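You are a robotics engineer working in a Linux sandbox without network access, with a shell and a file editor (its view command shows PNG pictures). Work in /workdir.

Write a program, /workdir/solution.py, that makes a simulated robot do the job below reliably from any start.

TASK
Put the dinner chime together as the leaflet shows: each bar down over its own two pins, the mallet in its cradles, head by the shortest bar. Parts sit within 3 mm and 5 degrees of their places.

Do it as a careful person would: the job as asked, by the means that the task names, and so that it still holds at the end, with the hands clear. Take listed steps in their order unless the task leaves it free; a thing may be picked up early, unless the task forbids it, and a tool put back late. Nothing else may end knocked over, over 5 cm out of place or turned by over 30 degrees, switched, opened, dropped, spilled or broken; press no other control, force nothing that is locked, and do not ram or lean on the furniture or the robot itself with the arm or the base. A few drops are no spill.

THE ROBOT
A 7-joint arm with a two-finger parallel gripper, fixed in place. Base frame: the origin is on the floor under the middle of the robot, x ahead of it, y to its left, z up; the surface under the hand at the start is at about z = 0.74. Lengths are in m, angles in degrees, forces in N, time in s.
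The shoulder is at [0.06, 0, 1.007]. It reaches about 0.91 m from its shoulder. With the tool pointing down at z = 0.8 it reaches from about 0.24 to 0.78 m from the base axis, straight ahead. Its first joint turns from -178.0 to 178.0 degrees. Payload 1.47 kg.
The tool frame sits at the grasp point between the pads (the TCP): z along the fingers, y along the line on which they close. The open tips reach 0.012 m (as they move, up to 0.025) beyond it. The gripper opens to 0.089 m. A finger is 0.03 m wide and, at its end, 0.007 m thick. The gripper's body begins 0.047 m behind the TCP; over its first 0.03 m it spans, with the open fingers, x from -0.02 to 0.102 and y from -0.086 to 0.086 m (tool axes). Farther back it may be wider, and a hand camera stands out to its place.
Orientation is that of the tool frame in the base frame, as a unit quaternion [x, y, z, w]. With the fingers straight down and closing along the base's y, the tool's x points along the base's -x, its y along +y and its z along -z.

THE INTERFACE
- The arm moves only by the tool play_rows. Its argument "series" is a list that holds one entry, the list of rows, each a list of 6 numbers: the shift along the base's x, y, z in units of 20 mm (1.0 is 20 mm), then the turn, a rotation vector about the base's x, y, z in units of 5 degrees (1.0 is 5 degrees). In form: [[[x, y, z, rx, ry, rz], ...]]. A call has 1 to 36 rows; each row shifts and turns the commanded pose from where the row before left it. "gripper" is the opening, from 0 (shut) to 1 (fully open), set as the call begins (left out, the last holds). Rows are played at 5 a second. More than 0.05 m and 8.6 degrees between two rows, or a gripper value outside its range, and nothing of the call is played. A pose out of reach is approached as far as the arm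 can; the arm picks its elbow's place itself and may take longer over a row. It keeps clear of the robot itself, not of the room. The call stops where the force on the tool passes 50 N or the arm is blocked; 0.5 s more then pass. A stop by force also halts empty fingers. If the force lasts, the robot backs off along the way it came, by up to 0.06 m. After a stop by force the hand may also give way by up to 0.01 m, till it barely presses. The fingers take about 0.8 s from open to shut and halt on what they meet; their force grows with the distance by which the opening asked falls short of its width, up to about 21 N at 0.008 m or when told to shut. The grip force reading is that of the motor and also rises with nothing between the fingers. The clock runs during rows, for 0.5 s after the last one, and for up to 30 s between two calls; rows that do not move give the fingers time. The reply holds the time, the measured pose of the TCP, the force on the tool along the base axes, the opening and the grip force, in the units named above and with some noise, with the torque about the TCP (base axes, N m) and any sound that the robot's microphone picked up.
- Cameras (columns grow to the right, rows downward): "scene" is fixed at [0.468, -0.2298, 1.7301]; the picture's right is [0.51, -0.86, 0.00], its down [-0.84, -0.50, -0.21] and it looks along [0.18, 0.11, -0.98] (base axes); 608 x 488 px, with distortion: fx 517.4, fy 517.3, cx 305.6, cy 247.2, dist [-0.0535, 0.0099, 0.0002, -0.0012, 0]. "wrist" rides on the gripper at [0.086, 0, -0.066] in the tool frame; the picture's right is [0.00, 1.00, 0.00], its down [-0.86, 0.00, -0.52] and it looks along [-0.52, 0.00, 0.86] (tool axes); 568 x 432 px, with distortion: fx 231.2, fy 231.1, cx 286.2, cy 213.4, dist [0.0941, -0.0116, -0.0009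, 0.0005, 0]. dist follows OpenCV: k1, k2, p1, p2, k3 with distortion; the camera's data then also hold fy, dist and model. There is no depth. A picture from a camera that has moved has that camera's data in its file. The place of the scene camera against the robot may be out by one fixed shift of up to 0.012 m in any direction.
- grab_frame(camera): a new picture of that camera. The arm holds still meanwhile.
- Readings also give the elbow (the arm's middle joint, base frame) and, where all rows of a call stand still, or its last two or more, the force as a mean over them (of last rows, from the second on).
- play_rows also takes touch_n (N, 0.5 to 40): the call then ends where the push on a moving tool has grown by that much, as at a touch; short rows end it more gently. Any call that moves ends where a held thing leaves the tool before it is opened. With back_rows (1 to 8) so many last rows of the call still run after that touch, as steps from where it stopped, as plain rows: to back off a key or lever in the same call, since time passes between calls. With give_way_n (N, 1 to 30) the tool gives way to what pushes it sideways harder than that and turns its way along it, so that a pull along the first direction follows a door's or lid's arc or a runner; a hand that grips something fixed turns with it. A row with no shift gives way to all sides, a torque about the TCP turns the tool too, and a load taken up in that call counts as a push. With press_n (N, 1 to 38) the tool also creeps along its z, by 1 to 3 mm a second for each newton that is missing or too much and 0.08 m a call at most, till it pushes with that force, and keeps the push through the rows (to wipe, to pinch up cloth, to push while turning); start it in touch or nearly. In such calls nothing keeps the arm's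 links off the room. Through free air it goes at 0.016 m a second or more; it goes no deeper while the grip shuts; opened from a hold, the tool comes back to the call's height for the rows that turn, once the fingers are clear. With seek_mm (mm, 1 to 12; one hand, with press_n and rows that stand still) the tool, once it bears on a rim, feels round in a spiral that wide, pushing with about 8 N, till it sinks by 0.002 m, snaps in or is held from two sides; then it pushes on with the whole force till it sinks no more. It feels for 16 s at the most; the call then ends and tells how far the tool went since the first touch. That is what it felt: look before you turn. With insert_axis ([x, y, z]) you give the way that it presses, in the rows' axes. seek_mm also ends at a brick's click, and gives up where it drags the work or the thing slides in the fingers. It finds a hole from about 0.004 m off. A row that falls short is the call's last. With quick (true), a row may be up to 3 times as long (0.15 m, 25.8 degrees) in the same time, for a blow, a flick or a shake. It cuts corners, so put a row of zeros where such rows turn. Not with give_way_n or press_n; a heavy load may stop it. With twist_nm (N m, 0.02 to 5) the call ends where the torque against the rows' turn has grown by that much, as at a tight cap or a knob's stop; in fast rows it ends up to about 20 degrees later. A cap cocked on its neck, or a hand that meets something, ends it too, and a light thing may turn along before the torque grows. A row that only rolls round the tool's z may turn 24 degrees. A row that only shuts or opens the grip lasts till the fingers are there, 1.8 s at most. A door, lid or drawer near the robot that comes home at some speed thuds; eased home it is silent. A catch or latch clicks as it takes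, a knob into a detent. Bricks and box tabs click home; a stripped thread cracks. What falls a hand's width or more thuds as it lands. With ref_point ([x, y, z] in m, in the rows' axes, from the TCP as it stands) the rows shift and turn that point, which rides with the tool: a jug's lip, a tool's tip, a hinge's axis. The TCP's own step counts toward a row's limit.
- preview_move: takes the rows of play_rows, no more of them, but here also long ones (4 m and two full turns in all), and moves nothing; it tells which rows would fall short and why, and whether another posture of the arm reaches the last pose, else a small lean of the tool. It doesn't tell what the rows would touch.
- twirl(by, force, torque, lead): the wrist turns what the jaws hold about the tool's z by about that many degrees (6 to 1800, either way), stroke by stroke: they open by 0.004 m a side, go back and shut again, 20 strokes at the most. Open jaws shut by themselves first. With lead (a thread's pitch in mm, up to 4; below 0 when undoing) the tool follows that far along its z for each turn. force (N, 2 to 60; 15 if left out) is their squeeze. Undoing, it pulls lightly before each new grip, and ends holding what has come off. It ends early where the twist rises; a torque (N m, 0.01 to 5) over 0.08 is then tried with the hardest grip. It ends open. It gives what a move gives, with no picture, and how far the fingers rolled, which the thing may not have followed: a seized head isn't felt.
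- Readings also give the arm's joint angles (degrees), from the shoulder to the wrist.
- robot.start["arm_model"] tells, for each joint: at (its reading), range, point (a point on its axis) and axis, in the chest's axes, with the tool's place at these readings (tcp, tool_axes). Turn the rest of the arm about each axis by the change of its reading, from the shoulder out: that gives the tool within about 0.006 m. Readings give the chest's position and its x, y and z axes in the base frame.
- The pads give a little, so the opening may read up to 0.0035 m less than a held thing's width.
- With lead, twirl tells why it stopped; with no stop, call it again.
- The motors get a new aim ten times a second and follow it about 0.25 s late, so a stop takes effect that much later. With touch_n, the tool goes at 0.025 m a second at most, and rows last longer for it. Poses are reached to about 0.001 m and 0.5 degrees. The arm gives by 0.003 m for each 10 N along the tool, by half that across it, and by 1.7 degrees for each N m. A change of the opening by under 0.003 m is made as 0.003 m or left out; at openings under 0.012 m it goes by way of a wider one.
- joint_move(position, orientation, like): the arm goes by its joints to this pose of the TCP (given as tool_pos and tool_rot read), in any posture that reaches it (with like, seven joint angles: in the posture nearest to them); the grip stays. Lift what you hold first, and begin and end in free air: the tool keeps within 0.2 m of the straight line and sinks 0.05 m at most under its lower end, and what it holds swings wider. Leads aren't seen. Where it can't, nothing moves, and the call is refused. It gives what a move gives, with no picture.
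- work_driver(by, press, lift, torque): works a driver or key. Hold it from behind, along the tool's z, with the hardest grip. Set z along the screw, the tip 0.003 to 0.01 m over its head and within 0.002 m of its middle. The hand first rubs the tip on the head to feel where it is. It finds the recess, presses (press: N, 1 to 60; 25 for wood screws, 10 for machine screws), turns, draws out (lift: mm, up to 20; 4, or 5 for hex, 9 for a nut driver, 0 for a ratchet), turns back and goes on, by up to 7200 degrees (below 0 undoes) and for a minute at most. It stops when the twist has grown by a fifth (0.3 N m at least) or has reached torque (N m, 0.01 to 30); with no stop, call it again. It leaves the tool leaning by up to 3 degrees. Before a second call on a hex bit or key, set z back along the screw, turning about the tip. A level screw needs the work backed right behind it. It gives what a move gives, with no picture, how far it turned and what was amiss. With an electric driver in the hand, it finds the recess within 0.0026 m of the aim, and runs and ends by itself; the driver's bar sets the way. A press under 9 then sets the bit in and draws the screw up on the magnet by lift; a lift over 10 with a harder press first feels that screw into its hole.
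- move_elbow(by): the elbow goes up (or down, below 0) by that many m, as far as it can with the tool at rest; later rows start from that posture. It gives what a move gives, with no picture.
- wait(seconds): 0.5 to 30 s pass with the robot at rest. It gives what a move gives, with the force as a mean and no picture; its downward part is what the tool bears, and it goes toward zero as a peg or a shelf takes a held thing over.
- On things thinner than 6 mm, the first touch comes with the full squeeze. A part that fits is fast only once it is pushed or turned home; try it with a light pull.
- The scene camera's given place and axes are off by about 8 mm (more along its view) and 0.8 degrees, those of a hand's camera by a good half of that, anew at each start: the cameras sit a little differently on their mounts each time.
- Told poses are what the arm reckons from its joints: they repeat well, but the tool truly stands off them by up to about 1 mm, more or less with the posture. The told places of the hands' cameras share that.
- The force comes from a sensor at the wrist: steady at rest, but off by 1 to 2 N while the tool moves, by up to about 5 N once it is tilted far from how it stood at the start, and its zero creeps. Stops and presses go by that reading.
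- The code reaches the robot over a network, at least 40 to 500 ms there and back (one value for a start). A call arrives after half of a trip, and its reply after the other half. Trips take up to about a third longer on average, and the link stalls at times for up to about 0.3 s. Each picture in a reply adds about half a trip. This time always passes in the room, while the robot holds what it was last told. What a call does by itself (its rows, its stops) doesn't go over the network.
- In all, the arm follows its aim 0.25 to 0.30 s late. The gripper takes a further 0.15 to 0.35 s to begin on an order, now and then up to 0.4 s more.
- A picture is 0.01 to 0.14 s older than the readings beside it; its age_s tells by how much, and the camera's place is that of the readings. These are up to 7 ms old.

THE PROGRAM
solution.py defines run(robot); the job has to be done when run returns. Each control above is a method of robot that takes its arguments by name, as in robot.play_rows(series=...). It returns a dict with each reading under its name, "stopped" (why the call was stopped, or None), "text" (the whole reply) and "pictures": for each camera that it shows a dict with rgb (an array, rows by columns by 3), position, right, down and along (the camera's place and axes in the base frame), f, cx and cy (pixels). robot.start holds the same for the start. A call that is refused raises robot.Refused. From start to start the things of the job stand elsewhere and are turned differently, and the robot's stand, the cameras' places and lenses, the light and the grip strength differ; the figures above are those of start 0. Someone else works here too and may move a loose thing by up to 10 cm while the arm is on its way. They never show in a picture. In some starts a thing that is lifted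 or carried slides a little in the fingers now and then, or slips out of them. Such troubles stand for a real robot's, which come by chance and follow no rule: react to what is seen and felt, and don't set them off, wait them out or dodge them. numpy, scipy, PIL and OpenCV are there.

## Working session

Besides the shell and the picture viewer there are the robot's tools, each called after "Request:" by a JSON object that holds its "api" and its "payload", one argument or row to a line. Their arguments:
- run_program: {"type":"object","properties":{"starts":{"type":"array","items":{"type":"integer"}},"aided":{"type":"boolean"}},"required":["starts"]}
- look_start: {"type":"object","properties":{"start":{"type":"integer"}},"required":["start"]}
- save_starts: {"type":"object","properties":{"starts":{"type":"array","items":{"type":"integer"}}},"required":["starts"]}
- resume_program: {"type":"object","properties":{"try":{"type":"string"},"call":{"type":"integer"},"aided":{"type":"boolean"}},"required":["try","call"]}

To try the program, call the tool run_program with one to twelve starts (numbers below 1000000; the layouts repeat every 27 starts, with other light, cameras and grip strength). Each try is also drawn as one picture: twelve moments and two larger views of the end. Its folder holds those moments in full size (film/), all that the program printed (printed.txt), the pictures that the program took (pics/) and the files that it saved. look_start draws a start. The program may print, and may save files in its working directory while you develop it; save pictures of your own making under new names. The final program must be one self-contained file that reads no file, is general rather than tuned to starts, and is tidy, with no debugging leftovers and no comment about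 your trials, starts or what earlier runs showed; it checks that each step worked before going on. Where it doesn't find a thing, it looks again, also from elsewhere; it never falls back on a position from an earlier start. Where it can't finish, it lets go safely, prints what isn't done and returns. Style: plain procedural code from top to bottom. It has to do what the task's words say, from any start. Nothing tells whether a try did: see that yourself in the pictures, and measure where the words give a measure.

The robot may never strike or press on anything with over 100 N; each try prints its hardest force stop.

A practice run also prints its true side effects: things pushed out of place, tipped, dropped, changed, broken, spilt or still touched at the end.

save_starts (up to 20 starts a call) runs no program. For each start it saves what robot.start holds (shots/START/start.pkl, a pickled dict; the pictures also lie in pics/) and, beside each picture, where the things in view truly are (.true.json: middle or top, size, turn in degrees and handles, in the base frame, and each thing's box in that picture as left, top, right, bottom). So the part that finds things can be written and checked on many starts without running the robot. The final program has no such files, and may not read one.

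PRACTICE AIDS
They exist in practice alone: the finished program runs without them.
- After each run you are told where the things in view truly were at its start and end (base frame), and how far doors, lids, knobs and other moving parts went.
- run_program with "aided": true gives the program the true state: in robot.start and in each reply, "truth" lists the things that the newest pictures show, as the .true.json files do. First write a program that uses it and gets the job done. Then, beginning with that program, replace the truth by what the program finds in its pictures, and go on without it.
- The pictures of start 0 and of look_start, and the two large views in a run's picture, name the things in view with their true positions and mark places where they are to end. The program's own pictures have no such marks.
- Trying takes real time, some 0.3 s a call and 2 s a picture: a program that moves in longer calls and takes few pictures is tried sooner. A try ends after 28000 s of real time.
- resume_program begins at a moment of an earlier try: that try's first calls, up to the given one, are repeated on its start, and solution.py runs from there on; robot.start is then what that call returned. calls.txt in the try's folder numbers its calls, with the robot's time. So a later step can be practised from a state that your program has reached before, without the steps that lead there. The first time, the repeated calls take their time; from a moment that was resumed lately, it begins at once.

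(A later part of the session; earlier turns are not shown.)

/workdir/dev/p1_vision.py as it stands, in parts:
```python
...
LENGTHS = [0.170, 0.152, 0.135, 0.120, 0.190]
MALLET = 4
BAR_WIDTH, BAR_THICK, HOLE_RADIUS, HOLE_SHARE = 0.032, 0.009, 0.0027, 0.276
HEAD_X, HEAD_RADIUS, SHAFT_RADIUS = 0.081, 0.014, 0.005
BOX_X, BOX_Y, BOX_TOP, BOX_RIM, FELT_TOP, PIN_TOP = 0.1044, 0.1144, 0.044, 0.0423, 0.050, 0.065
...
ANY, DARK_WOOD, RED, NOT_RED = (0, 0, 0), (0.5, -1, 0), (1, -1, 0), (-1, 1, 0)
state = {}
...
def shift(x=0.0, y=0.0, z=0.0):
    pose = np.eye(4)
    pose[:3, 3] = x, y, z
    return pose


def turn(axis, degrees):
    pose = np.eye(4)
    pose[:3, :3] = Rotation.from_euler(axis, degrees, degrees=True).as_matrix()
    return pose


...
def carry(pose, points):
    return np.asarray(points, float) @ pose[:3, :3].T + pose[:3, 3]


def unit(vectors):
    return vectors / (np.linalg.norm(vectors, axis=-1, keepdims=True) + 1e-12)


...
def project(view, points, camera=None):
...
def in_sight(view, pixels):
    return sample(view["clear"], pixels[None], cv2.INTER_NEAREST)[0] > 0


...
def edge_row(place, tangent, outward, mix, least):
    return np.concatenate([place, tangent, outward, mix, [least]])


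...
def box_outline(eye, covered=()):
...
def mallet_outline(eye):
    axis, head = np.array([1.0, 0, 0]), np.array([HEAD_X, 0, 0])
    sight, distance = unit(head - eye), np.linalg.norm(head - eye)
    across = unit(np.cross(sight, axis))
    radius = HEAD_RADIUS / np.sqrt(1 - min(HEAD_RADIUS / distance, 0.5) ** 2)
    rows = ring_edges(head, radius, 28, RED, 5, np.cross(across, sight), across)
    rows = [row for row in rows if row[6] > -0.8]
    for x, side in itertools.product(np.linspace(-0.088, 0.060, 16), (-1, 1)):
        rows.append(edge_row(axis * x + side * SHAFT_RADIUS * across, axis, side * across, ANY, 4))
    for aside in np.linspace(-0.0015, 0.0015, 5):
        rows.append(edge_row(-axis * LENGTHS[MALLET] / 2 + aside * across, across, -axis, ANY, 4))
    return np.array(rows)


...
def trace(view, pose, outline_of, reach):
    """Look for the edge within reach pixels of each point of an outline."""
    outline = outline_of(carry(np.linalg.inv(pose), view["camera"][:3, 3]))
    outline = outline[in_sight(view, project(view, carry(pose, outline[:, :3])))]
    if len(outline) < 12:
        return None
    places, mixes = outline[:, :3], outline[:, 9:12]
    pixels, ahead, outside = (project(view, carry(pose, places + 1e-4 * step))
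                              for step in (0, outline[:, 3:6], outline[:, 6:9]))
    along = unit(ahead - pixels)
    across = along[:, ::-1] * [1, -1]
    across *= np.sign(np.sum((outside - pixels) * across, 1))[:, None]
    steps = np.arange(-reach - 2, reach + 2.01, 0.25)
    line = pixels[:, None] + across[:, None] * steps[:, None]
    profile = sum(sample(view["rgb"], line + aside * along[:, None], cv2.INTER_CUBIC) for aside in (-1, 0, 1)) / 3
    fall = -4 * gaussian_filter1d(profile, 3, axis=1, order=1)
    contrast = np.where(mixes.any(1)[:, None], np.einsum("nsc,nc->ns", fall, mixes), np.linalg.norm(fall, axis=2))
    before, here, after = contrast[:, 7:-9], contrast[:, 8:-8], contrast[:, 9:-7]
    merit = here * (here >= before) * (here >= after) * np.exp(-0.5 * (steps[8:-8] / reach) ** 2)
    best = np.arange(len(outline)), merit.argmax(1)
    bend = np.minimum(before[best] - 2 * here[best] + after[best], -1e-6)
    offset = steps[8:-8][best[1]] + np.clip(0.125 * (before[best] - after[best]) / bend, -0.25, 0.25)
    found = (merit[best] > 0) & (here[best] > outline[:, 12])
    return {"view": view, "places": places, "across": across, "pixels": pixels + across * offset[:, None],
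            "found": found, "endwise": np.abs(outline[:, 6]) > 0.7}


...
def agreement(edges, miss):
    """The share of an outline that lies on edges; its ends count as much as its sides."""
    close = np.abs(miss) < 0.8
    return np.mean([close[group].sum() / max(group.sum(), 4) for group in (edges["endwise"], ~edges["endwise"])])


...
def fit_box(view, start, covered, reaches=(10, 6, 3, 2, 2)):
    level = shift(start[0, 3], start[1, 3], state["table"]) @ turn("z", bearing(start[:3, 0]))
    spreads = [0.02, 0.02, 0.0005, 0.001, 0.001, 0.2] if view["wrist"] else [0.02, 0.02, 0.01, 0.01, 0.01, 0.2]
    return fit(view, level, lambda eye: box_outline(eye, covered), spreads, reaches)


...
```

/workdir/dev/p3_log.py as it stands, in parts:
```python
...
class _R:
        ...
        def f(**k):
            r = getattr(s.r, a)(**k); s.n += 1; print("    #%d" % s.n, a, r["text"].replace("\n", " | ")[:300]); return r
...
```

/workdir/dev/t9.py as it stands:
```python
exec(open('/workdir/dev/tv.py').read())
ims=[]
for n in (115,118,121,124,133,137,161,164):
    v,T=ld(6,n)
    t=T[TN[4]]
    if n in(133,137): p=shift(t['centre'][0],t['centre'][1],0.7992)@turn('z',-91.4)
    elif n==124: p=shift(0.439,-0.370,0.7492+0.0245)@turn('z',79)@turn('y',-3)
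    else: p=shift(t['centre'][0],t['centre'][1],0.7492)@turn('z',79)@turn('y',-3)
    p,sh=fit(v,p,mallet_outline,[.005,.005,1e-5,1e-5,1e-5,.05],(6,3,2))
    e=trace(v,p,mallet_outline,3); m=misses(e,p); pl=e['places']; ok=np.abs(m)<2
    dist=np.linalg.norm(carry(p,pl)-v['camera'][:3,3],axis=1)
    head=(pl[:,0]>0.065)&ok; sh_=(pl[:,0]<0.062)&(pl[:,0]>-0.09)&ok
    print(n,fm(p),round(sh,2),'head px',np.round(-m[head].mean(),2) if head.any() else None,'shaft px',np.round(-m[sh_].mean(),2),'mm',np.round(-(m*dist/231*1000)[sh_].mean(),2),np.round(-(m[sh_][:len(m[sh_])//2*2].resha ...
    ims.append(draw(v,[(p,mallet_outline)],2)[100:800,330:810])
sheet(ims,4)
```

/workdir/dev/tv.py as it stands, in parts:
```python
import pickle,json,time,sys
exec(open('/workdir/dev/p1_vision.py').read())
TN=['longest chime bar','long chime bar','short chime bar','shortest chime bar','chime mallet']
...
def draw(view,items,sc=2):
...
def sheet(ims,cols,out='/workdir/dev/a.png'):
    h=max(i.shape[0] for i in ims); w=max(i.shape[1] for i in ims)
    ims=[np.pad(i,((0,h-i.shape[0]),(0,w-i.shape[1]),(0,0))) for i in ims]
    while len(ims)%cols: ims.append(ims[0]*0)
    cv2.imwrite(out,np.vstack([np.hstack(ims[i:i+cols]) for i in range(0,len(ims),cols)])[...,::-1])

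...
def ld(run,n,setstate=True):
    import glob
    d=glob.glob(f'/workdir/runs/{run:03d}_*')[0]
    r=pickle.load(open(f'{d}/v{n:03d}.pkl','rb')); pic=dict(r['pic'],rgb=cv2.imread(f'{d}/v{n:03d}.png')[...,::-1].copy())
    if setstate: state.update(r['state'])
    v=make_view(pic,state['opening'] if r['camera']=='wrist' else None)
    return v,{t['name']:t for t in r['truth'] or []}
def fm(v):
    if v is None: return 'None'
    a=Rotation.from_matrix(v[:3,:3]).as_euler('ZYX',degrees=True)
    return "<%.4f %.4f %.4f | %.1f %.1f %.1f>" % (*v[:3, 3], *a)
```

```bash
cd /workdir && awk '/>> fit_part \(4, 0\)/{c++} c==1' runs/006_start0/printed.txt | head -110 | cut -c1-240; grep -h "out of reach" runs/006_start0/printed.txt | head -3 | cut -c1-600; grep -o "\[['\"].*" runs/006_start0/printed.txt | sed 's/[0-9.]\+/N/g' | sort | uniq -c | sort -rn | cut -c1-400
```

```text
>> fit_part (4, 0)
    #114 t178 rows10 {'gripper': 1.0} <0.5024 -0.2812 0.8598 | 12.2 25.0 0.2> F [-0.52, 0.55, 0.24] op 0.0887 J [-105, 28, 68, 130, -13, 24, -44] 
    #115 picture wrist
  find_parts = {4:<0.4388 -0.3698 0.7506 | 77.7 -5.4 0.0>}  (0.3s)
  off_seat = (0.3410, 0.0539)  (0.0s)
>> pick (4, <0.4388 -0.3698 0.7506 | 77.7 -5.4 0.0>, 0)
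  plan_grip = (<0.4366 -0.3798 0.7696 | -102.3 19.6 -0.0>, 0.0300, <-0.0160 0.0000 0.0145 | -180.0 -25.0 0.0>)  (0.1s)
    #116 t184 rows22 {'gripper': np.float64(0.34)} <0.4365 -0.3794 0.8512 | -102.4 19.8 0.0> F [0.0, -0.09, 0.62] op 0.0304 J [-56, 16, 16, 120, -36, 40, 89] 
    #117 t187 rows9 {'touch_n': 4} <0.4369 -0.3803 0.8200 | -102.4 19.4 -0.3> F [0.0, 0.03, 0.68] op 0.0304 J [-55, 20, 15, 120, -39, 37, 92] 
    #118 picture wrist
  refit = <0.4387 -0.3717 0.7482 | 78.8 -5.6 -0.1>  (0.0s)
  plan_grip = (<0.4367 -0.3818 0.7686 | -101.2 19.4 0.1>, 0.0300, <-0.0166 0.0000 0.0157 | -180.0 -25.0 0.0>)  (0.1s)
    #119 t189 rows7 {'touch_n': 4} <0.4366 -0.3813 0.7989 | -101.5 19.5 0.4> F [0.16, 0.03, 0.79] op 0.0304 J [-54, 23, 13, 120, -42, 33, 93] 
    #120 t192 rows9 {'touch_n': 4} <0.4365 -0.3821 0.7686 | -101.0 19.1 -0.0> F [0.11, 0.03, 0.66] op 0.0304 J [-53, 27, 11, 120, -44, 31, 96] 
    #121 picture wrist
  refit = <0.4392 -0.3707 0.7515 | 78.7 -3.7 -0.1>  (0.0s)
    #122 t194 rows3 {'gripper': 0.0} <0.4364 -0.3820 0.7688 | -101.0 19.1 -0.0> F [0.04, 0.02, 1.17] op 0.0099 J [-53, 27, 11, 120, -44, 31, 96] 
    #123 t196 rows5 {} <0.4366 -0.3819 0.7937 | -101.0 19.1 -0.0> F [0.08, 0.11, 0.52] op 0.0099 J [-56, 24, 14, 120, -42, 34, 93] 
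    #124 picture wrist
      TRUTH chime mallet ([0.439, -0.37, 0.775], 79.0, 10)
  measure_in_hand = True (-0.0179, -0.0001, 0.0124) tip -20.9 <0.4391 -0.3693 0.7761 | 78.6 -1.8 -0.1> (0.0s)
  pick = True  (0.5s)
>> place (4)
  off_seat = (0.3403, 0.0251)  (0.0s)
    #125 t199 rows7 {} <0.4365 -0.3820 0.8583 | -101.0 19.1 -0.0> F [0.09, 0.19, 0.59] op 0.0099 J [-57, 16, 17, 119, -34, 40, 85] 
    #126 t206 rows34 {} <0.6248 -0.1840 0.8555 | 88.5 21.1 -0.1> F [-0.32, -0.12, -1.02] op 0.0099 J [-67, 57, 63, 84, -30, 72, -93] 
    #127 picture wrist
      TRUTH chime mallet ([0.625, -0.196, 0.835], -92.0, 9)
  measure_in_hand = True (-0.0176, 0.0001, 0.0114) tip -18.5 <0.6246 -0.1963 0.8385 | -91.7 2.6 0.0> (0.0s)
  update_box = True <0.7181 -0.1992 0.7397 | -91.4 -0.0 0.0> (0.0s)
  off_seat = (0.0017, 0.0413)  (0.0s)
    #128 t209 rows6 {'touch_n': 4} <0.6269 -0.1835 0.8353 | 89.0 18.5 -0.1> F [-0.23, -0.11, -0.96] op 0.0099 J [-66, 57, 61, 85, -32, 69, -93] 
    #129 picture wrist
      TRUTH chime mallet ([0.627, -0.196, 0.815], -91.0, 9)
  measure_in_hand = True (-0.0182, 0.0001, 0.0117) tip -18.0 <0.6268 -0.1970 0.8184 | -91.2 0.5 -0.0> (0.0s)
  update_box = True <0.7180 -0.1995 0.7392 | -91.5 0.0 -0.0> (0.0s)
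  off_seat = (0.0010, 0.0197)  (0.0s)
    #130 t210 rows3 {'touch_n': 4} <0.6267 -0.1826 0.8365 | 88.9 17.7 0.0> F [-0.29, -0.18, -0.77] op 0.0099 J [-66, 56, 61, 86, -32, 69, -92] 
    #131 picture wrist
  measure_in_hand = True (-0.0183, -0.0003, 0.0118) tip -17.8 <0.6262 -0.1964 0.8197 | -91.2 -0.1 -0.1> (0.0s)
  update_box = True <0.7178 -0.1995 0.7392 | -91.5 -0.0 0.0> (0.0s)
  off_seat = (0.0009, 0.0206)  (0.0s)
    #132 t213 rows7 {'touch_n': 3} <0.6262 -0.1835 0.8205 | 88.4 17.8 -0.0> F [-0.5, -0.1, 0.4] op 0.0099 J [-65, 57, 60, 86, -33, 67, -92] ["stopped in row 6: the force on the tool changed by as much as was asked; the commanded pose now li
stopped: stopped in row 6: the force on the tool changed by as much as was asked; the commanded pose now lies on the row's line, as far along as the tool got
    #133 picture wrist
      TRUTH chime mallet ([0.626, -0.196, 0.8], -91.0, 9)
  measure_in_hand = True (-0.0179, -0.0001, 0.0116) tip -17.9 <0.6257 -0.1970 0.8039 | -91.6 -0.0 -0.1> (0.0s)
  update_box = True <0.7178 -0.1993 0.7392 | -91.4 0.0 -0.0> (0.0s)
  off_seat = (0.0002, 0.0048)  (0.0s)
    #134 t215 rows6 {} <0.6262 -0.1834 0.8362 | 88.4 17.8 -0.0> F [-0.26, -0.19, -1.0] op 0.0099 J [-66, 56, 61, 86, -32, 68, -92] 
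    #135 picture wrist
      TRUTH chime mallet ([0.626, -0.196, 0.816], -91.0, 9)
  measure_in_hand = True (-0.0180, -0.0000, 0.0119) tip -17.8 <0.6258 -0.1968 0.8193 | -91.6 0.0 -0.1> (0.0s)
  update_box = True <0.7179 -0.1995 0.7392 | -91.5 0.0 -0.0> (0.0s)
  off_seat = (0.0004, 0.0202)  (0.0s)
    #136 t217 rows7 {'touch_n': 5} <0.6263 -0.1839 0.8203 | 88.4 17.8 -0.0> F [0.0, 0.0, -0.4] op 0.0099 J [-65, 57, 60, 86, -32, 67, -92] ["stopped in row 6: the force on the tool changed by as much as was asked; the commanded pose now lie
stopped: stopped in row 6: the force on the tool changed by as much as was asked; the commanded pose now lies on the row's line, as far along as the tool got
    #137 picture wrist
      TRUTH chime mallet ([0.626, -0.197, 0.8], -91.0, 9)
  measure_in_hand = True (-0.0180, 0.0001, 0.0113) tip -17.7 <0.6260 -0.1976 0.8040 | -91.6 0.2 -0.1> (0.0s)
  update_box = True <0.7180 -0.1996 0.7392 | -91.4 -0.0 0.0> (0.0s)
  off_seat = (0.0004, 0.0050)  (0.0s)
    #138 t220 rows6 {} <0.6268 -0.1836 0.8353 | 88.4 17.8 -0.0> F [-0.19, -0.24, -0.98] op 0.0099 J [-65, 56, 60, 86, -31, 68, -92] 
    #139 picture wrist
      TRUTH chime mallet ([0.626, -0.197, 0.815], -91.0, 9)
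  measure_in_hand = True (-0.0178, -0.0000, 0.0112) tip -17.9 <0.6264 -0.1971 0.8192 | -91.6 -0.1 -0.1> (0.0s)
  update_box = True <0.7180 -0.1993 0.7392 | -91.4 0.0 -0.0> (0.0s)
  off_seat = (0.0005, 0.0201)  (0.0s)
    #140 t222 rows7 {'touch_n': 7} <0.6268 -0.1840 0.8203 | 88.4 17.8 -0.0> F [-0.9, -0.3, -0.1] op 0.0099 J [-65, 57, 59, 86, -32, 67, -92] ["stopped in row 6: the force on the tool changed by as much as was asked; the commanded pose now l
stopped: stopped in row 6: the force on the tool changed by as much as was asked; the commanded pose now lies on the row's line, as far along as the tool got
    #141 picture wrist
      TRUTH chime mallet ([0.626, -0.197, 0.8], -91.0, 9)
  measure_in_hand = True (-0.0177, -0.0003, 0.0113) tip -17.7 <0.6261 -0.1973 0.8042 | -91.5 0.1 -0.1> (0.0s)
  update_box = True <0.7177 -0.1993 0.7392 | -91.4 -0.0 0.0> (0.0s)
  off_seat = (0.0006, 0.0051)  (0.0s)
    #142 t224 rows5 {} <0.6267 -0.1843 0.8351 | 88.4 17.9 -0.1> F [-0.36, -0.33, -0.83] op 0.0099 J [-65, 56, 60, 86, -31, 68, -92] 
    #143 picture wrist
      TRUTH chime mallet ([0.626, -0.197, 0.815], -91.0, 9)
  measure_in_hand = True (-0.0178, 0.0001, 0.0114) tip -17.9 <0.6265 -0.1977 0.8188 | -91.6 -0.0 -0.0> (0.0s)
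  update_box = True <0.7180 -0.1993 0.7392 | -91.4 0.0 -0.0> (0.0s)
  off_seat = (0.0009, 0.0196)  (0.0s)
    #144 t226 rows3 {'touch_n': 4} <0.6263 -0.1831 0.8348 | 88.4 17.8 -0.0> F [-0.37, -0.22, -0.94] op 0.0099 J [-65, 56, 60, 86, -31, 68, -92] 
    #145 picture wrist
  measure_in_hand = True (-0.0183, -0.0002, 0.0110) tip -17.6 <0.6257 -0.1972 0.8187 | -91.6 0.3 -0.1> (0.0s)
  update_box = True <0.7178 -0.1996 0.7392 | -91.4 -0.0 0.0> (0.0s)
  off_seat = (0.0003, 0.0197)  (0.0s)
    #146 t228 rows7 {'touch_n': 9} <0.6267 -0.1830 0.8202 | 88.9 17.8 -0.1> F [-5.16, -0.03, 8.14] op 0.0099 J [-65, 57, 59, 86, -32, 67, -93] ["stopped in row 7: the force on the tool changed by as much as was asked; the commanded pose now
stopped: stopped in row 7: the force on the tool changed by as much as was asked; the commanded pose now lies on the row's line, as far along as the tool got
    #147 picture wrist
      TRUTH chime mallet ([0.626, -0.196, 0.8], -91.0, 9)
  measure_in_hand = True (-0.0184, -0.0001, 0.0118) tip -17.0 <0.6264 -0.1969 0.8033 | -91.3 0.8 -0.0> (0.0s)
  update_box = True <0.7179 -0.1995 0.7392 | -91.5 0.0 -0.0> (0.0s)
  off_seat = (0.0007, 0.0049)  (0.0s)
    #148 t231 rows6 {} <0.6270 -0.1835 0.8348 | 88.9 17.9 0.0> F [-0.22, -0.3, -0.91] op 0.0099 J [-65, 56, 60, 86, -31, 68, -93] 
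    #149 picture wrist
      TRUTH chime mallet ([0.627, -0.196, 0.814], -91.0, 9)
  measure_in_hand = True (-0.0181, -0.0002, 0.0123) tip -17.0 <0.6266 -0.1969 0.8176 | -91.2 0.9 -0.1> (0.0s)
  update_box = True <0.7178 -0.1992 0.7392 | -91.4 -0.0 0.0> (0.0s)
  off_seat = (0.0009, 0.0192)  (0.0s)
    #150 t232 rows3 {'touch_n': 4} <0.6264 -0.1830 0.8364 | 88.9 17.1 -0.2> F [-0.22, -0.26, -0.86] op 0.0099 J [-65, 55, 60, 86, -31, 68, -93] 
    #151 picture wrist
      TRUTH chime mallet ([0.626, -0.196, 0.816], -91.0, 9)
  measure_in_hand = True (-0.0185, -0.0000, 0.0126) tip -16.8 <0.6261 -0.1970 0.8189 | -91.3 0.3 0.1> (0.0s)
  update_box = True <0.7180 -0.1994 0.7392 | -91.4 -0.0 0.0> (0.0s)
  off_seat = (0.0003, 0.0200)  (0.0s)
    #152 t235 rows7 {'touch_n': 11} <0.6270 -0.1828 0.8199 | 88.6 16.8 -0.3> F [-2.87, 0.29, 7.62] op 0.0099 J [-64, 56, 58, 87, -32, 66, -92] 
    #153 picture wrist
      TRUTH chime mallet ([0.627, -0.196, 0.8], -91.0, 9)
  measure_in_hand = True (-0.0180, -0.0002, 0.0115) tip -16.8 <0.6266 -0.1967 0.8037 | -91.4 -0.0 0.2> (0.0s)
  update_box = True <0.7180 -0.1993 0.7392 | -91.4 -0.0 0.0> (0.0s)
    #385 t623 rows36 {'touch_n': 3} <0.5195 -0.2999 0.8032 | -176.8 18.9 0.4> F [-0.1, -0.1, 0.3] op 0.0099 J [-76, 88, 96, 84, -87, 115, -175] ['out of reach, approached as far as the arm can: row 36 (row 36: joint 7 at its end (1 is at the shoulder); short by 0.005 m and 3.0 degrees)']
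    #386 t624 rows28 {'touch_n': 3} <0.5196 -0.3000 0.8033 | -176.9 19.0 0.4> F [-0.5, -0.1, -0.2] op 0.0099 J [-76, 87, 95, 83, -87, 115, -175] ['out of reach, approached as far as the arm can: row 1 (row 1: joint 7 at its end (1 is at the shoulder); short by 0.005 m and 3.0 degrees)']
     77 ["stopped in row N: the force on the tool changed by as much as was asked; the commanded pose now lies on the row's line, as far along as the tool got"]
      5 ['stopped in row N: the held thing left the tool; the commanded pose is now the measured one']
      2 ['out of reach, approached as far as the arm can: row N (row N: joint N at its end (N is at the shoulder); short by N m and N degrees)']
```

```bash
cd /workdir && python3 dev/t9.py; ls runs/006_start0 | grep -v '^v' ; ls shots | head -50 | tr '\n' ' '
```

```text
115 <0.4381 -0.3705 0.7492 | 78.7 -3.0 0.0> 0.93 head px 0.32 shaft px 0.02 mm 0.02 [-0.  -0.   0.1 -0.   0.1 -0.   0.   0.1]
118 <0.4389 -0.3703 0.7492 | 78.8 -3.0 0.0> 0.67 head px 0.63 shaft px 0.14 mm 0.11 [ 0.   0.1 -0.   0.   0.1  0.   0.1  0.1  0.4  0.3  0.1  0.1  0.1  0.2
  0.3  0.2]
121 <0.4392 -0.3709 0.7492 | 78.7 -3.0 0.0> 1.0 head px None shaft px 0.21 mm 0.12 [ 0.2  0.2  0.1  0.3  0.1  0.2  0.2  0.1 -0.   0.4  0.3  0.4  0.1  0.2]
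124 <0.4391 -0.3703 0.7737 | 78.6 -3.0 0.0> 0.88 head px None shaft px 0.26 mm 0.13 [ 0.2  0.3  0.5  0.3  0.4  0.5  1.1 -0.1 -0.6]
133 <0.6257 -0.1961 0.7992 | -91.6 0.0 -0.0> 0.98 head px None shaft px 0.37 mm 0.22 [ 0.4  0.5  0.5  0.2  0.2  0.6 -0.2  0.5  0.2  0.5  0.2]
137 <0.6259 -0.1966 0.7992 | -91.7 0.0 -0.0> 1.0 head px None shaft px 0.31 mm 0.18 [ 0.4  0.5  0.5 -0.1  0.2  0.6 -0.  -0.   0.2  0.5  0.2]
161 <0.4390 -0.3733 0.7492 | 78.9 -3.0 0.0> 0.82 head px 0.38 shaft px 0.11 mm 0.11 [ 0.1  0.1  0.1  0.1  0.2  0.3  0.2  0.1  0.2 -0.   0.1  0.  -0.   0.1
  0.   0.1]
164 <0.4385 -0.3738 0.7492 | 79.0 -3.0 -0.0> 0.68 head px 0.61 shaft px 0.18 mm 0.14 [-0.1  0.   0.   0.2  0.1  0.2  0.1  0.3  0.3  0.2  0.2  0.4  0.2  0.3
  0.1  0.2]
calls.txt
film
film.png
pics
printed.txt
solution.py
0 1 10 11 12 13 14 15 16 17 18 19 2 20 21 22 23 24 25 26 27 28 29 3 30 31 32 33 34 35 36 37 38 39 4 5 6 7 8 9 
```

```bash
cd /workdir && python3 - <<'E'
import re
p='dev/p1_vision.py'; s=open(p).read()
s=s.replace("HEAD_X, HEAD_RADIUS, SHAFT_RADIUS = 0.081, 0.014, 0.005","HEAD_X, HEAD_RADIUS, SHAFT_RADIUS, TAIL_RADIUS = 0.081, 0.0143, 0.00515, 0.0035")
s=s.replace('''    for aside in np.linspace(-0.0015, 0.0015, 5):
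        rows.append(edge_row(-axis * LENGTHS[MALLET] / 2 + aside * across, across, -axis, ANY, 4))
''','''    tail = -axis * LENGTHS[MALLET] / 2
    rim = tail + TAIL_RADIUS * unit(eye * [0, 1, 1]) * np.sign(eye[0] - tail[0])
    rows += [edge_row(rim + aside * across, across, -axis, ANY, 4) for aside in np.linspace(-0.0015, 0.0015, 5)]
''')
s=s.replace('''"found": found, "endwise": np.abs(outline[:, 6]) > 0.7}''','''"found": found, "lengthwise": np.abs(outline[:, 3]) > 0.999}''')
s=s.replace('''    close = np.abs(miss) < 0.8
    return np.mean([close[group].sum() / max(group.sum(), 4) for group in (edges["endwise"], ~edges["endwise"])])
''','''    close, sides = np.abs(miss) < 0.8, edges["lengthwise"]
    return (close[sides].sum() / max(sides.sum(), 10) + close[~sides].sum() / max((~sides).sum(), 4)) / 2
''')
open(p,'w').write(s)
E
cat > dev/t11.py <<'E'
exec(open('/workdir/dev/tv.py').read())
import glob
ns=sorted(int(f[-7:-4]) for f in glob.glob('/workdir/runs/006_start0/v*.pkl'))
true=shift(0.7179,-0.1991,0.7392)@turn('z',-91.4)
rows=[]
for n in ns:
    v,T=ld(6,n)
    if not v['wrist'] or n<7: continue
    o=box_outline(carry(np.linalg.inv(true),v['camera'][:3,3]))
    fr=in_sight(v,project(v,carry(true,o[:,:3]))).mean()
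    cov=state['seated']|({state['in_hand'][0]} if state['in_hand'] else set())
    b,s=fit_box(v,true,cov)
    rows.append((round(fr,2),round(s,2),round(np.linalg.norm(b[:2,3]-true[:2,3])*1000,1),n,state['in_hand'] is not None))
rows.sort()
for r in rows:
    if r[0]>0.05 and (r[0]<0.6 or r[2]>1 or r[1]<0.75): print(r)
print(len(rows))
E
python3 dev/t11.py | awk '{printf "%s  ", $0} NR%3==0{print ""}' | sed 's/np.float64//g' | head -70; python3 dev/t9.py | cut -c1-110
```

```text
((0.06), 0.0, (0.0), 161, False)  ((0.09), (0.5), (3.9), 46, False)  ((0.1), (0.02), (2.7), 67, False)  
((0.1), (0.5), (3.5), 35, False)  ((0.1), (0.5), (5.3), 103, True)  ((0.1), (0.5), (5.5), 91, True)  
((0.11), (0.5), (4.4), 97, False)  ((0.12), (0.0), (0.0), 17, True)  ((0.12), (0.02), (2.1), 11, False)  
((0.12), (0.5), (4.5), 85, False)  ((0.14), (0.19), (4.2), 8, False)  ((0.14), (0.55), (4.1), 94, False)  
((0.14), (0.55), (4.4), 82, False)  ((0.14), (0.6), (3.3), 49, True)  ((0.15), (0.25), (2.4), 70, True)  
((0.17), (0.45), (2.3), 613, False)  ((0.17), (0.45), (2.6), 562, False)  ((0.17), (0.52), (5.3), 407, False)  
((0.17), (0.53), (2.8), 808, False)  ((0.17), (0.55), (4.3), 499, False)  ((0.17), (0.55), (4.9), 453, False)  
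((0.17), (0.61), (2.0), 505, False)  ((0.17), (0.64), (2.8), 670, False)  ((0.17), (0.81), (7.1), 115, False)  
((0.18), (0.54), (5.5), 396, False)  ((0.18), (0.68), (6.2), 710, False)  ((0.18), (0.68), (6.2), 756, False)  
((0.18), (0.68), (6.8), 607, False)  ((0.18), (0.7), (5.7), 802, False)  ((0.18), (0.7), (6.4), 556, False)  
((0.18), (0.7), (6.7), 618, False)  ((0.18), (0.74), (6.4), 664, False)  ((0.18), (0.74), (7.0), 510, False)  
((0.2), (0.5), (3.2), 459, False)  ((0.2), (0.53), (2.0), 716, False)  ((0.2), (0.53), (2.9), 402, False)  
((0.21), (0.23), (3.7), 413, False)  ((0.21), (0.75), (3.0), 43, False)  ((0.22), (0.55), (2.4), 462, True)  
((0.23), (0.62), (8.5), 516, False)  ((0.24), (0.73), (2.7), 32, False)  ((0.26), (0.6), (0.7), 64, False)  
((0.32), (0.17), (5.0), 762, False)  ((0.32), (0.41), (7.1), 624, False)  ((0.33), (0.84), (2.4), 29, False)  
((0.34), (0.84), (2.5), 40, False)  ((0.35), (0.41), (2.2), 565, True)  ((0.35), (0.65), (0.9), 61, False)  
((0.38), (0.57), (2.4), 673, True)  ((0.39), (0.52), (2.1), 811, True)  ((0.4), (0.95), (0.3), 365, True)  
((0.4), (1.0), (0.2), 361, True)  ((0.42), (1.0), (0.1), 239, True)  ((0.42), (1.0), (0.1), 371, True)  
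((0.42), (1.0), (0.3), 229, True)  ((0.42), (1.0), (0.3), 383, True)  ((0.43), (1.0), (0.1), 269, True)  
((0.43), (1.0), (0.3), 225, True)  ((0.43), (1.0), (0.3), 243, True)  ((0.43), (1.0), (0.3), 377, True)  
((0.43), (1.0), (0.5), 233, True)  ((0.44), (0.54), (8.5), 416, True)  ((0.44), (1.0), (0.2), 273, True)  
((0.45), (1.0), (0.2), 133, True)  ((0.45), (1.0), (0.2), 285, True)  ((0.45), (1.0), (0.3), 141, True)  
((0.45), (1.0), (0.3), 277, True)  ((0.45), (1.0), (0.5), 137, True)  ((0.46), (0.52), (2.3), 719, True)  
((0.46), (0.93), (0.3), 654, True)  ((0.46), (0.96), (0.2), 291, True)  ((0.46), (1.0), (0.4), 147, True)  
((0.47), (0.93), (0.2), 429, True)  ((0.47), (0.93), (0.2), 540, True)  ((0.47), (0.93), (0.2), 634, True)  
((0.47), (0.93), (0.3), 433, True)  ((0.47), (0.93), (0.3), 640, True)  ((0.47), (0.93), (0.5), 650, True)  
((0.47), (0.97), (0.1), 784, True)  ((0.47), (0.97), (0.2), 423, True)  ((0.47), (0.97), (0.2), 437, True)  
((0.47), (0.97), (0.2), 441, True)  ((0.47), (0.97), (0.3), 644, True)  ((0.47), (0.97), (0.3), 788, True)  
((0.47), (0.97), (0.4), 546, True)  ((0.47), (0.97), (0.4), 780, True)  ((0.47), (1.0), (0.2), 774, True)  
((0.47), (1.0), (0.3), 153, True)  ((0.48), (0.59), (7.1), 519, True)  ((0.48), (0.91), (0.1), 586, True)  
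((0.48), (0.93), (0.2), 792, True)  ((0.48), (0.93), (0.3), 526, True)  ((0.48), (0.93), (0.5), 534, True)  
((0.48), (0.97), (0.1), 744, True)  ((0.49), (0.88), (0.2), 738, True)  ((0.49), (0.88), (0.3), 590, True)  
((0.49), (0.88), (0.3), 594, True)  ((0.49), (0.88), (0.3), 840, True)  ((0.49), (0.92), (0.2), 748, True)  
((0.49), (0.92), (0.3), 732, True)  ((0.49), (0.94), (0.3), 728, True)  ((0.49), (0.96), (0.4), 321, True)  
((0.49), (1.0), (0.2), 181, True)  ((0.49), (1.0), (0.2), 329, True)  ((0.49), (1.0), (0.2), 335, True)  
((0.49), (1.0), (0.5), 245, True)  ((0.5), (0.88), (0.4), 826, True)  ((0.5), (0.91), (0.3), 572, True)  
((0.5), (0.92), (0.1), 822, True)  ((0.5), (0.92), (0.2), 582, True)  ((0.5), (0.92), (0.2), 690, True)  
((0.5), (0.92), (0.3), 576, True)  ((0.5), (0.97), (0.3), 363, True)  ((0.5), (1.0), (0.1), 315, True)  
((0.5), (1.0), (0.2), 185, True)  ((0.5), (1.0), (0.3), 177, True)  ((0.51), (0.55), (7.0), 627, True)  
((0.51), (0.57), (1.9), 456, False)  ((0.51), (0.89), (0.2), 700, True)  ((0.51), (0.89), (0.2), 832, True)  
((0.51), (0.92), (0.2), 694, True)  ((0.51), (0.92), (0.2), 818, True)  ((0.51), (0.92), (0.5), 680, True)  
((0.51), (0.92), (0.5), 684, True)  ((0.51), (1.0), (0.3), 367, True)  ((0.51), (1.0), (0.4), 195, True)  
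((0.51), (1.0), (0.5), 189, True)  ((0.52), (0.89), (0.2), 481, True)  ((0.52), (0.92), (0.2), 491, True)  
((0.52), (1.0), (0.1), 223, True)  ((0.52), (1.0), (0.1), 375, True)  ((0.52), (1.0), (0.2), 227, True)  
((0.52), (1.0), (0.2), 359, True)  ((0.52), (1.0), (0.2), 373, True)  ((0.52), (1.0), (0.2), 379, True)  
((0.52), (1.0), (0.3), 231, True)  ((0.52), (1.0), (0.3), 381, True)  ((0.52), (1.0), (0.4), 369, True)  
((0.53), (0.89), (0.3), 485, True)  ((0.53), (0.92), (0.2), 477, True)  ((0.53), (0.92), (0.3), 471, True)  
((0.53), (1.0), (0.3), 235, True)  ((0.53), (1.0), (0.3), 237, True)  ((0.53), (1.0), (0.3), 241, True)  
((0.53), (1.0), (0.4), 221, True)  ((0.54), (0.54), (7.0), 765, True)  ((0.55), (0.97), (0.2), 197, True)  
((0.55), (0.97), (0.2), 275, True)  ((0.55), (0.97), (0.2), 283, True)  ((0.55), (0.97), (0.2), 337, True)  
((0.55), (0.97), (0.3), 267, True)  ((0.55), (0.97), (0.3), 271, True)  ((0.55), (1.0), (0.0), 287, True)  
((0.55), (1.0), (0.2), 149, True)  ((0.55), (1.0), (0.2), 289, True)  ((0.56), (0.97), (0.3), 279, True)  
((0.56), (1.0), (0.2), 139, True)  ((0.56), (1.0), (0.3), 143, True)  ((0.56), (1.0), (0.3), 281, True)  
((0.56), (1.0), (0.4), 129, True)  ((0.56), (1.0), (0.4), 131, True)  ((0.56), (1.0), (0.4), 135, True)  
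((0.56), (1.0), (0.5), 145, True)  ((0.57), (0.57), (9.3), 559, False)  ((0.57), (0.97), (0.3), 183, True)  
((0.57), (0.97), (0.3), 327, True)  ((0.57), (0.97), (0.4), 319, True)  ((0.57), (0.97), (0.4), 323, True)  
((0.57), (1.0), (0.2), 331, True)  ((0.57), (1.0), (0.4), 151, True)  ((0.58), (0.94), (0.3), 325, True)  
((0.58), (0.97), (0.2), 191, True)  ((0.58), (0.97), (0.2), 313, True)  ((0.58), (0.97), (0.3), 175, True)  
((0.58), (0.97), (0.3), 317, True)  ((0.59), (0.63), (9.2), 399, False)  ((0.59), (0.93), (0.3), 357, True)  
((0.59), (0.95), (0.2), 187, True)  ((0.59), (0.97), (0.1), 179, True)  ((0.59), (0.97), (0.7), 333, True)  
((0.6), (0.56), (8.5), 667, False)  ((0.61), (0.54), (8.4), 805, False)  ((0.61), (0.58), (7.5), 610, False)  
((0.62), (0.6), (7.6), 502, False)  ((0.63), (0.57), (7.0), 713, False)  ((0.65), (0.51), (6.0), 621, False)  
((0.65), (0.53), (5.7), 513, False)  ((0.65), (0.6), (6.8), 410, False)  ((0.7), (0.53), (5.3), 759, False)  
((0.7), (0.74), (0.4), 80, False)  ((0.76), (0.74), (0.3), 768, True)  ((0.77), (0.73), (0.5), 522, True)  
((0.78), (0.63), (0.2), 113, False)  ((0.78), (0.74), (0.4), 630, True)  ((0.93), (0.73), (0.1), 604, False)  
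((0.93), (0.73), (0.1), 605, False)  ((0.93), (0.73), (0.3), 393, False)  ((0.93), (0.73), (0.3), 394, False)  
325  115 <0.4380 -0.3708 0.7491 | 78.8 -3.0 0.0> 1.0 head px 0.05 shaft px -0.15 mm -0.16 [-0.2 -0.2 -0.1 -0.2 -0.1
118 <0.4391 -0.3698 0.7492 | 78.7 -3.0 0.0> 0.95 head px 0.11 shaft px -0.07 mm -0.05 [-0.2 -0.1 -0.3 -0.2 -0.
  0.1  0. ]
121 <0.4394 -0.3700 0.7492 | 78.7 -3.0 0.0> 1.0 head px None shaft px -0.09 mm -0.05 [-0.1 -0.2 -0.2 -0.  -0.1
124 <0.4391 -0.3694 0.7737 | 78.7 -3.0 0.0> 0.98 head px None shaft px 0.05 mm 0.02 [-0.1  0.   0.2  0.   0.1 
133 <0.6257 -0.1967 0.7992 | -91.6 0.0 -0.0> 0.98 head px None shaft px 0.11 mm 0.07 [ 0.1  0.2  0.1 -0.3  0. 
137 <0.6259 -0.1973 0.7992 | -91.7 0.0 -0.0> 0.93 head px None shaft px 0.21 mm 0.12 [ 0.1  0.2  0.2  0.5  0.1
161 <0.4390 -0.3733 0.7492 | 78.9 -3.0 0.0> 1.0 head px 0.04 shaft px -0.05 mm -0.05 [-0.1 -0.  -0.  -0.  -0. 
 -0.1 -0.1]
164 <0.4387 -0.3731 0.7492 | 79.0 -3.0 0.0> 0.95 head px 0.1 shaft px -0.03 mm -0.02 [-0.3 -0.2 -0.2 -0.  -0.1
 -0.1  0. ]
```

```bash
cd /workdir && cat > dev/t12.py <<'E'
exec(open('/workdir/dev/tv.py').read())
true=shift(0.7179,-0.1991,0.7392)@turn('z',-91.4)
ims=[]
for n in (513,399,604,113):
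    v,T=ld(6,n)
    cov=state['seated']|({state['in_hand'][0]} if state['in_hand'] else set())
    b,s=fit_box(v,true,cov); print(n,fm(b),s,T.get('dinner chime box',{}).get('centre'))
    ims.append(draw(v,[(b,lambda e:box_outline(e,cov))],2)[:700,100:1000])
sheet(ims,2)
E
python3 dev/t12.py
```

```text
513 <0.7236 -0.1992 0.7394 | -91.3 0.0 -0.0> 0.5294117647058824 [0.718, -0.199, 0.772]
399 <0.7271 -0.1992 0.7392 | -91.3 0.0 -0.0> 0.6306818181818181 [0.718, -0.199, 0.772]
604 <0.7178 -0.1991 0.7395 | -91.4 -0.0 0.0> 0.7345911949685534 [0.718, -0.199, 0.772]
113 <0.7179 -0.1989 0.7394 | -91.4 -0.0 -0.0> 0.6268939393939394 [0.718, -0.199, 0.772]
```

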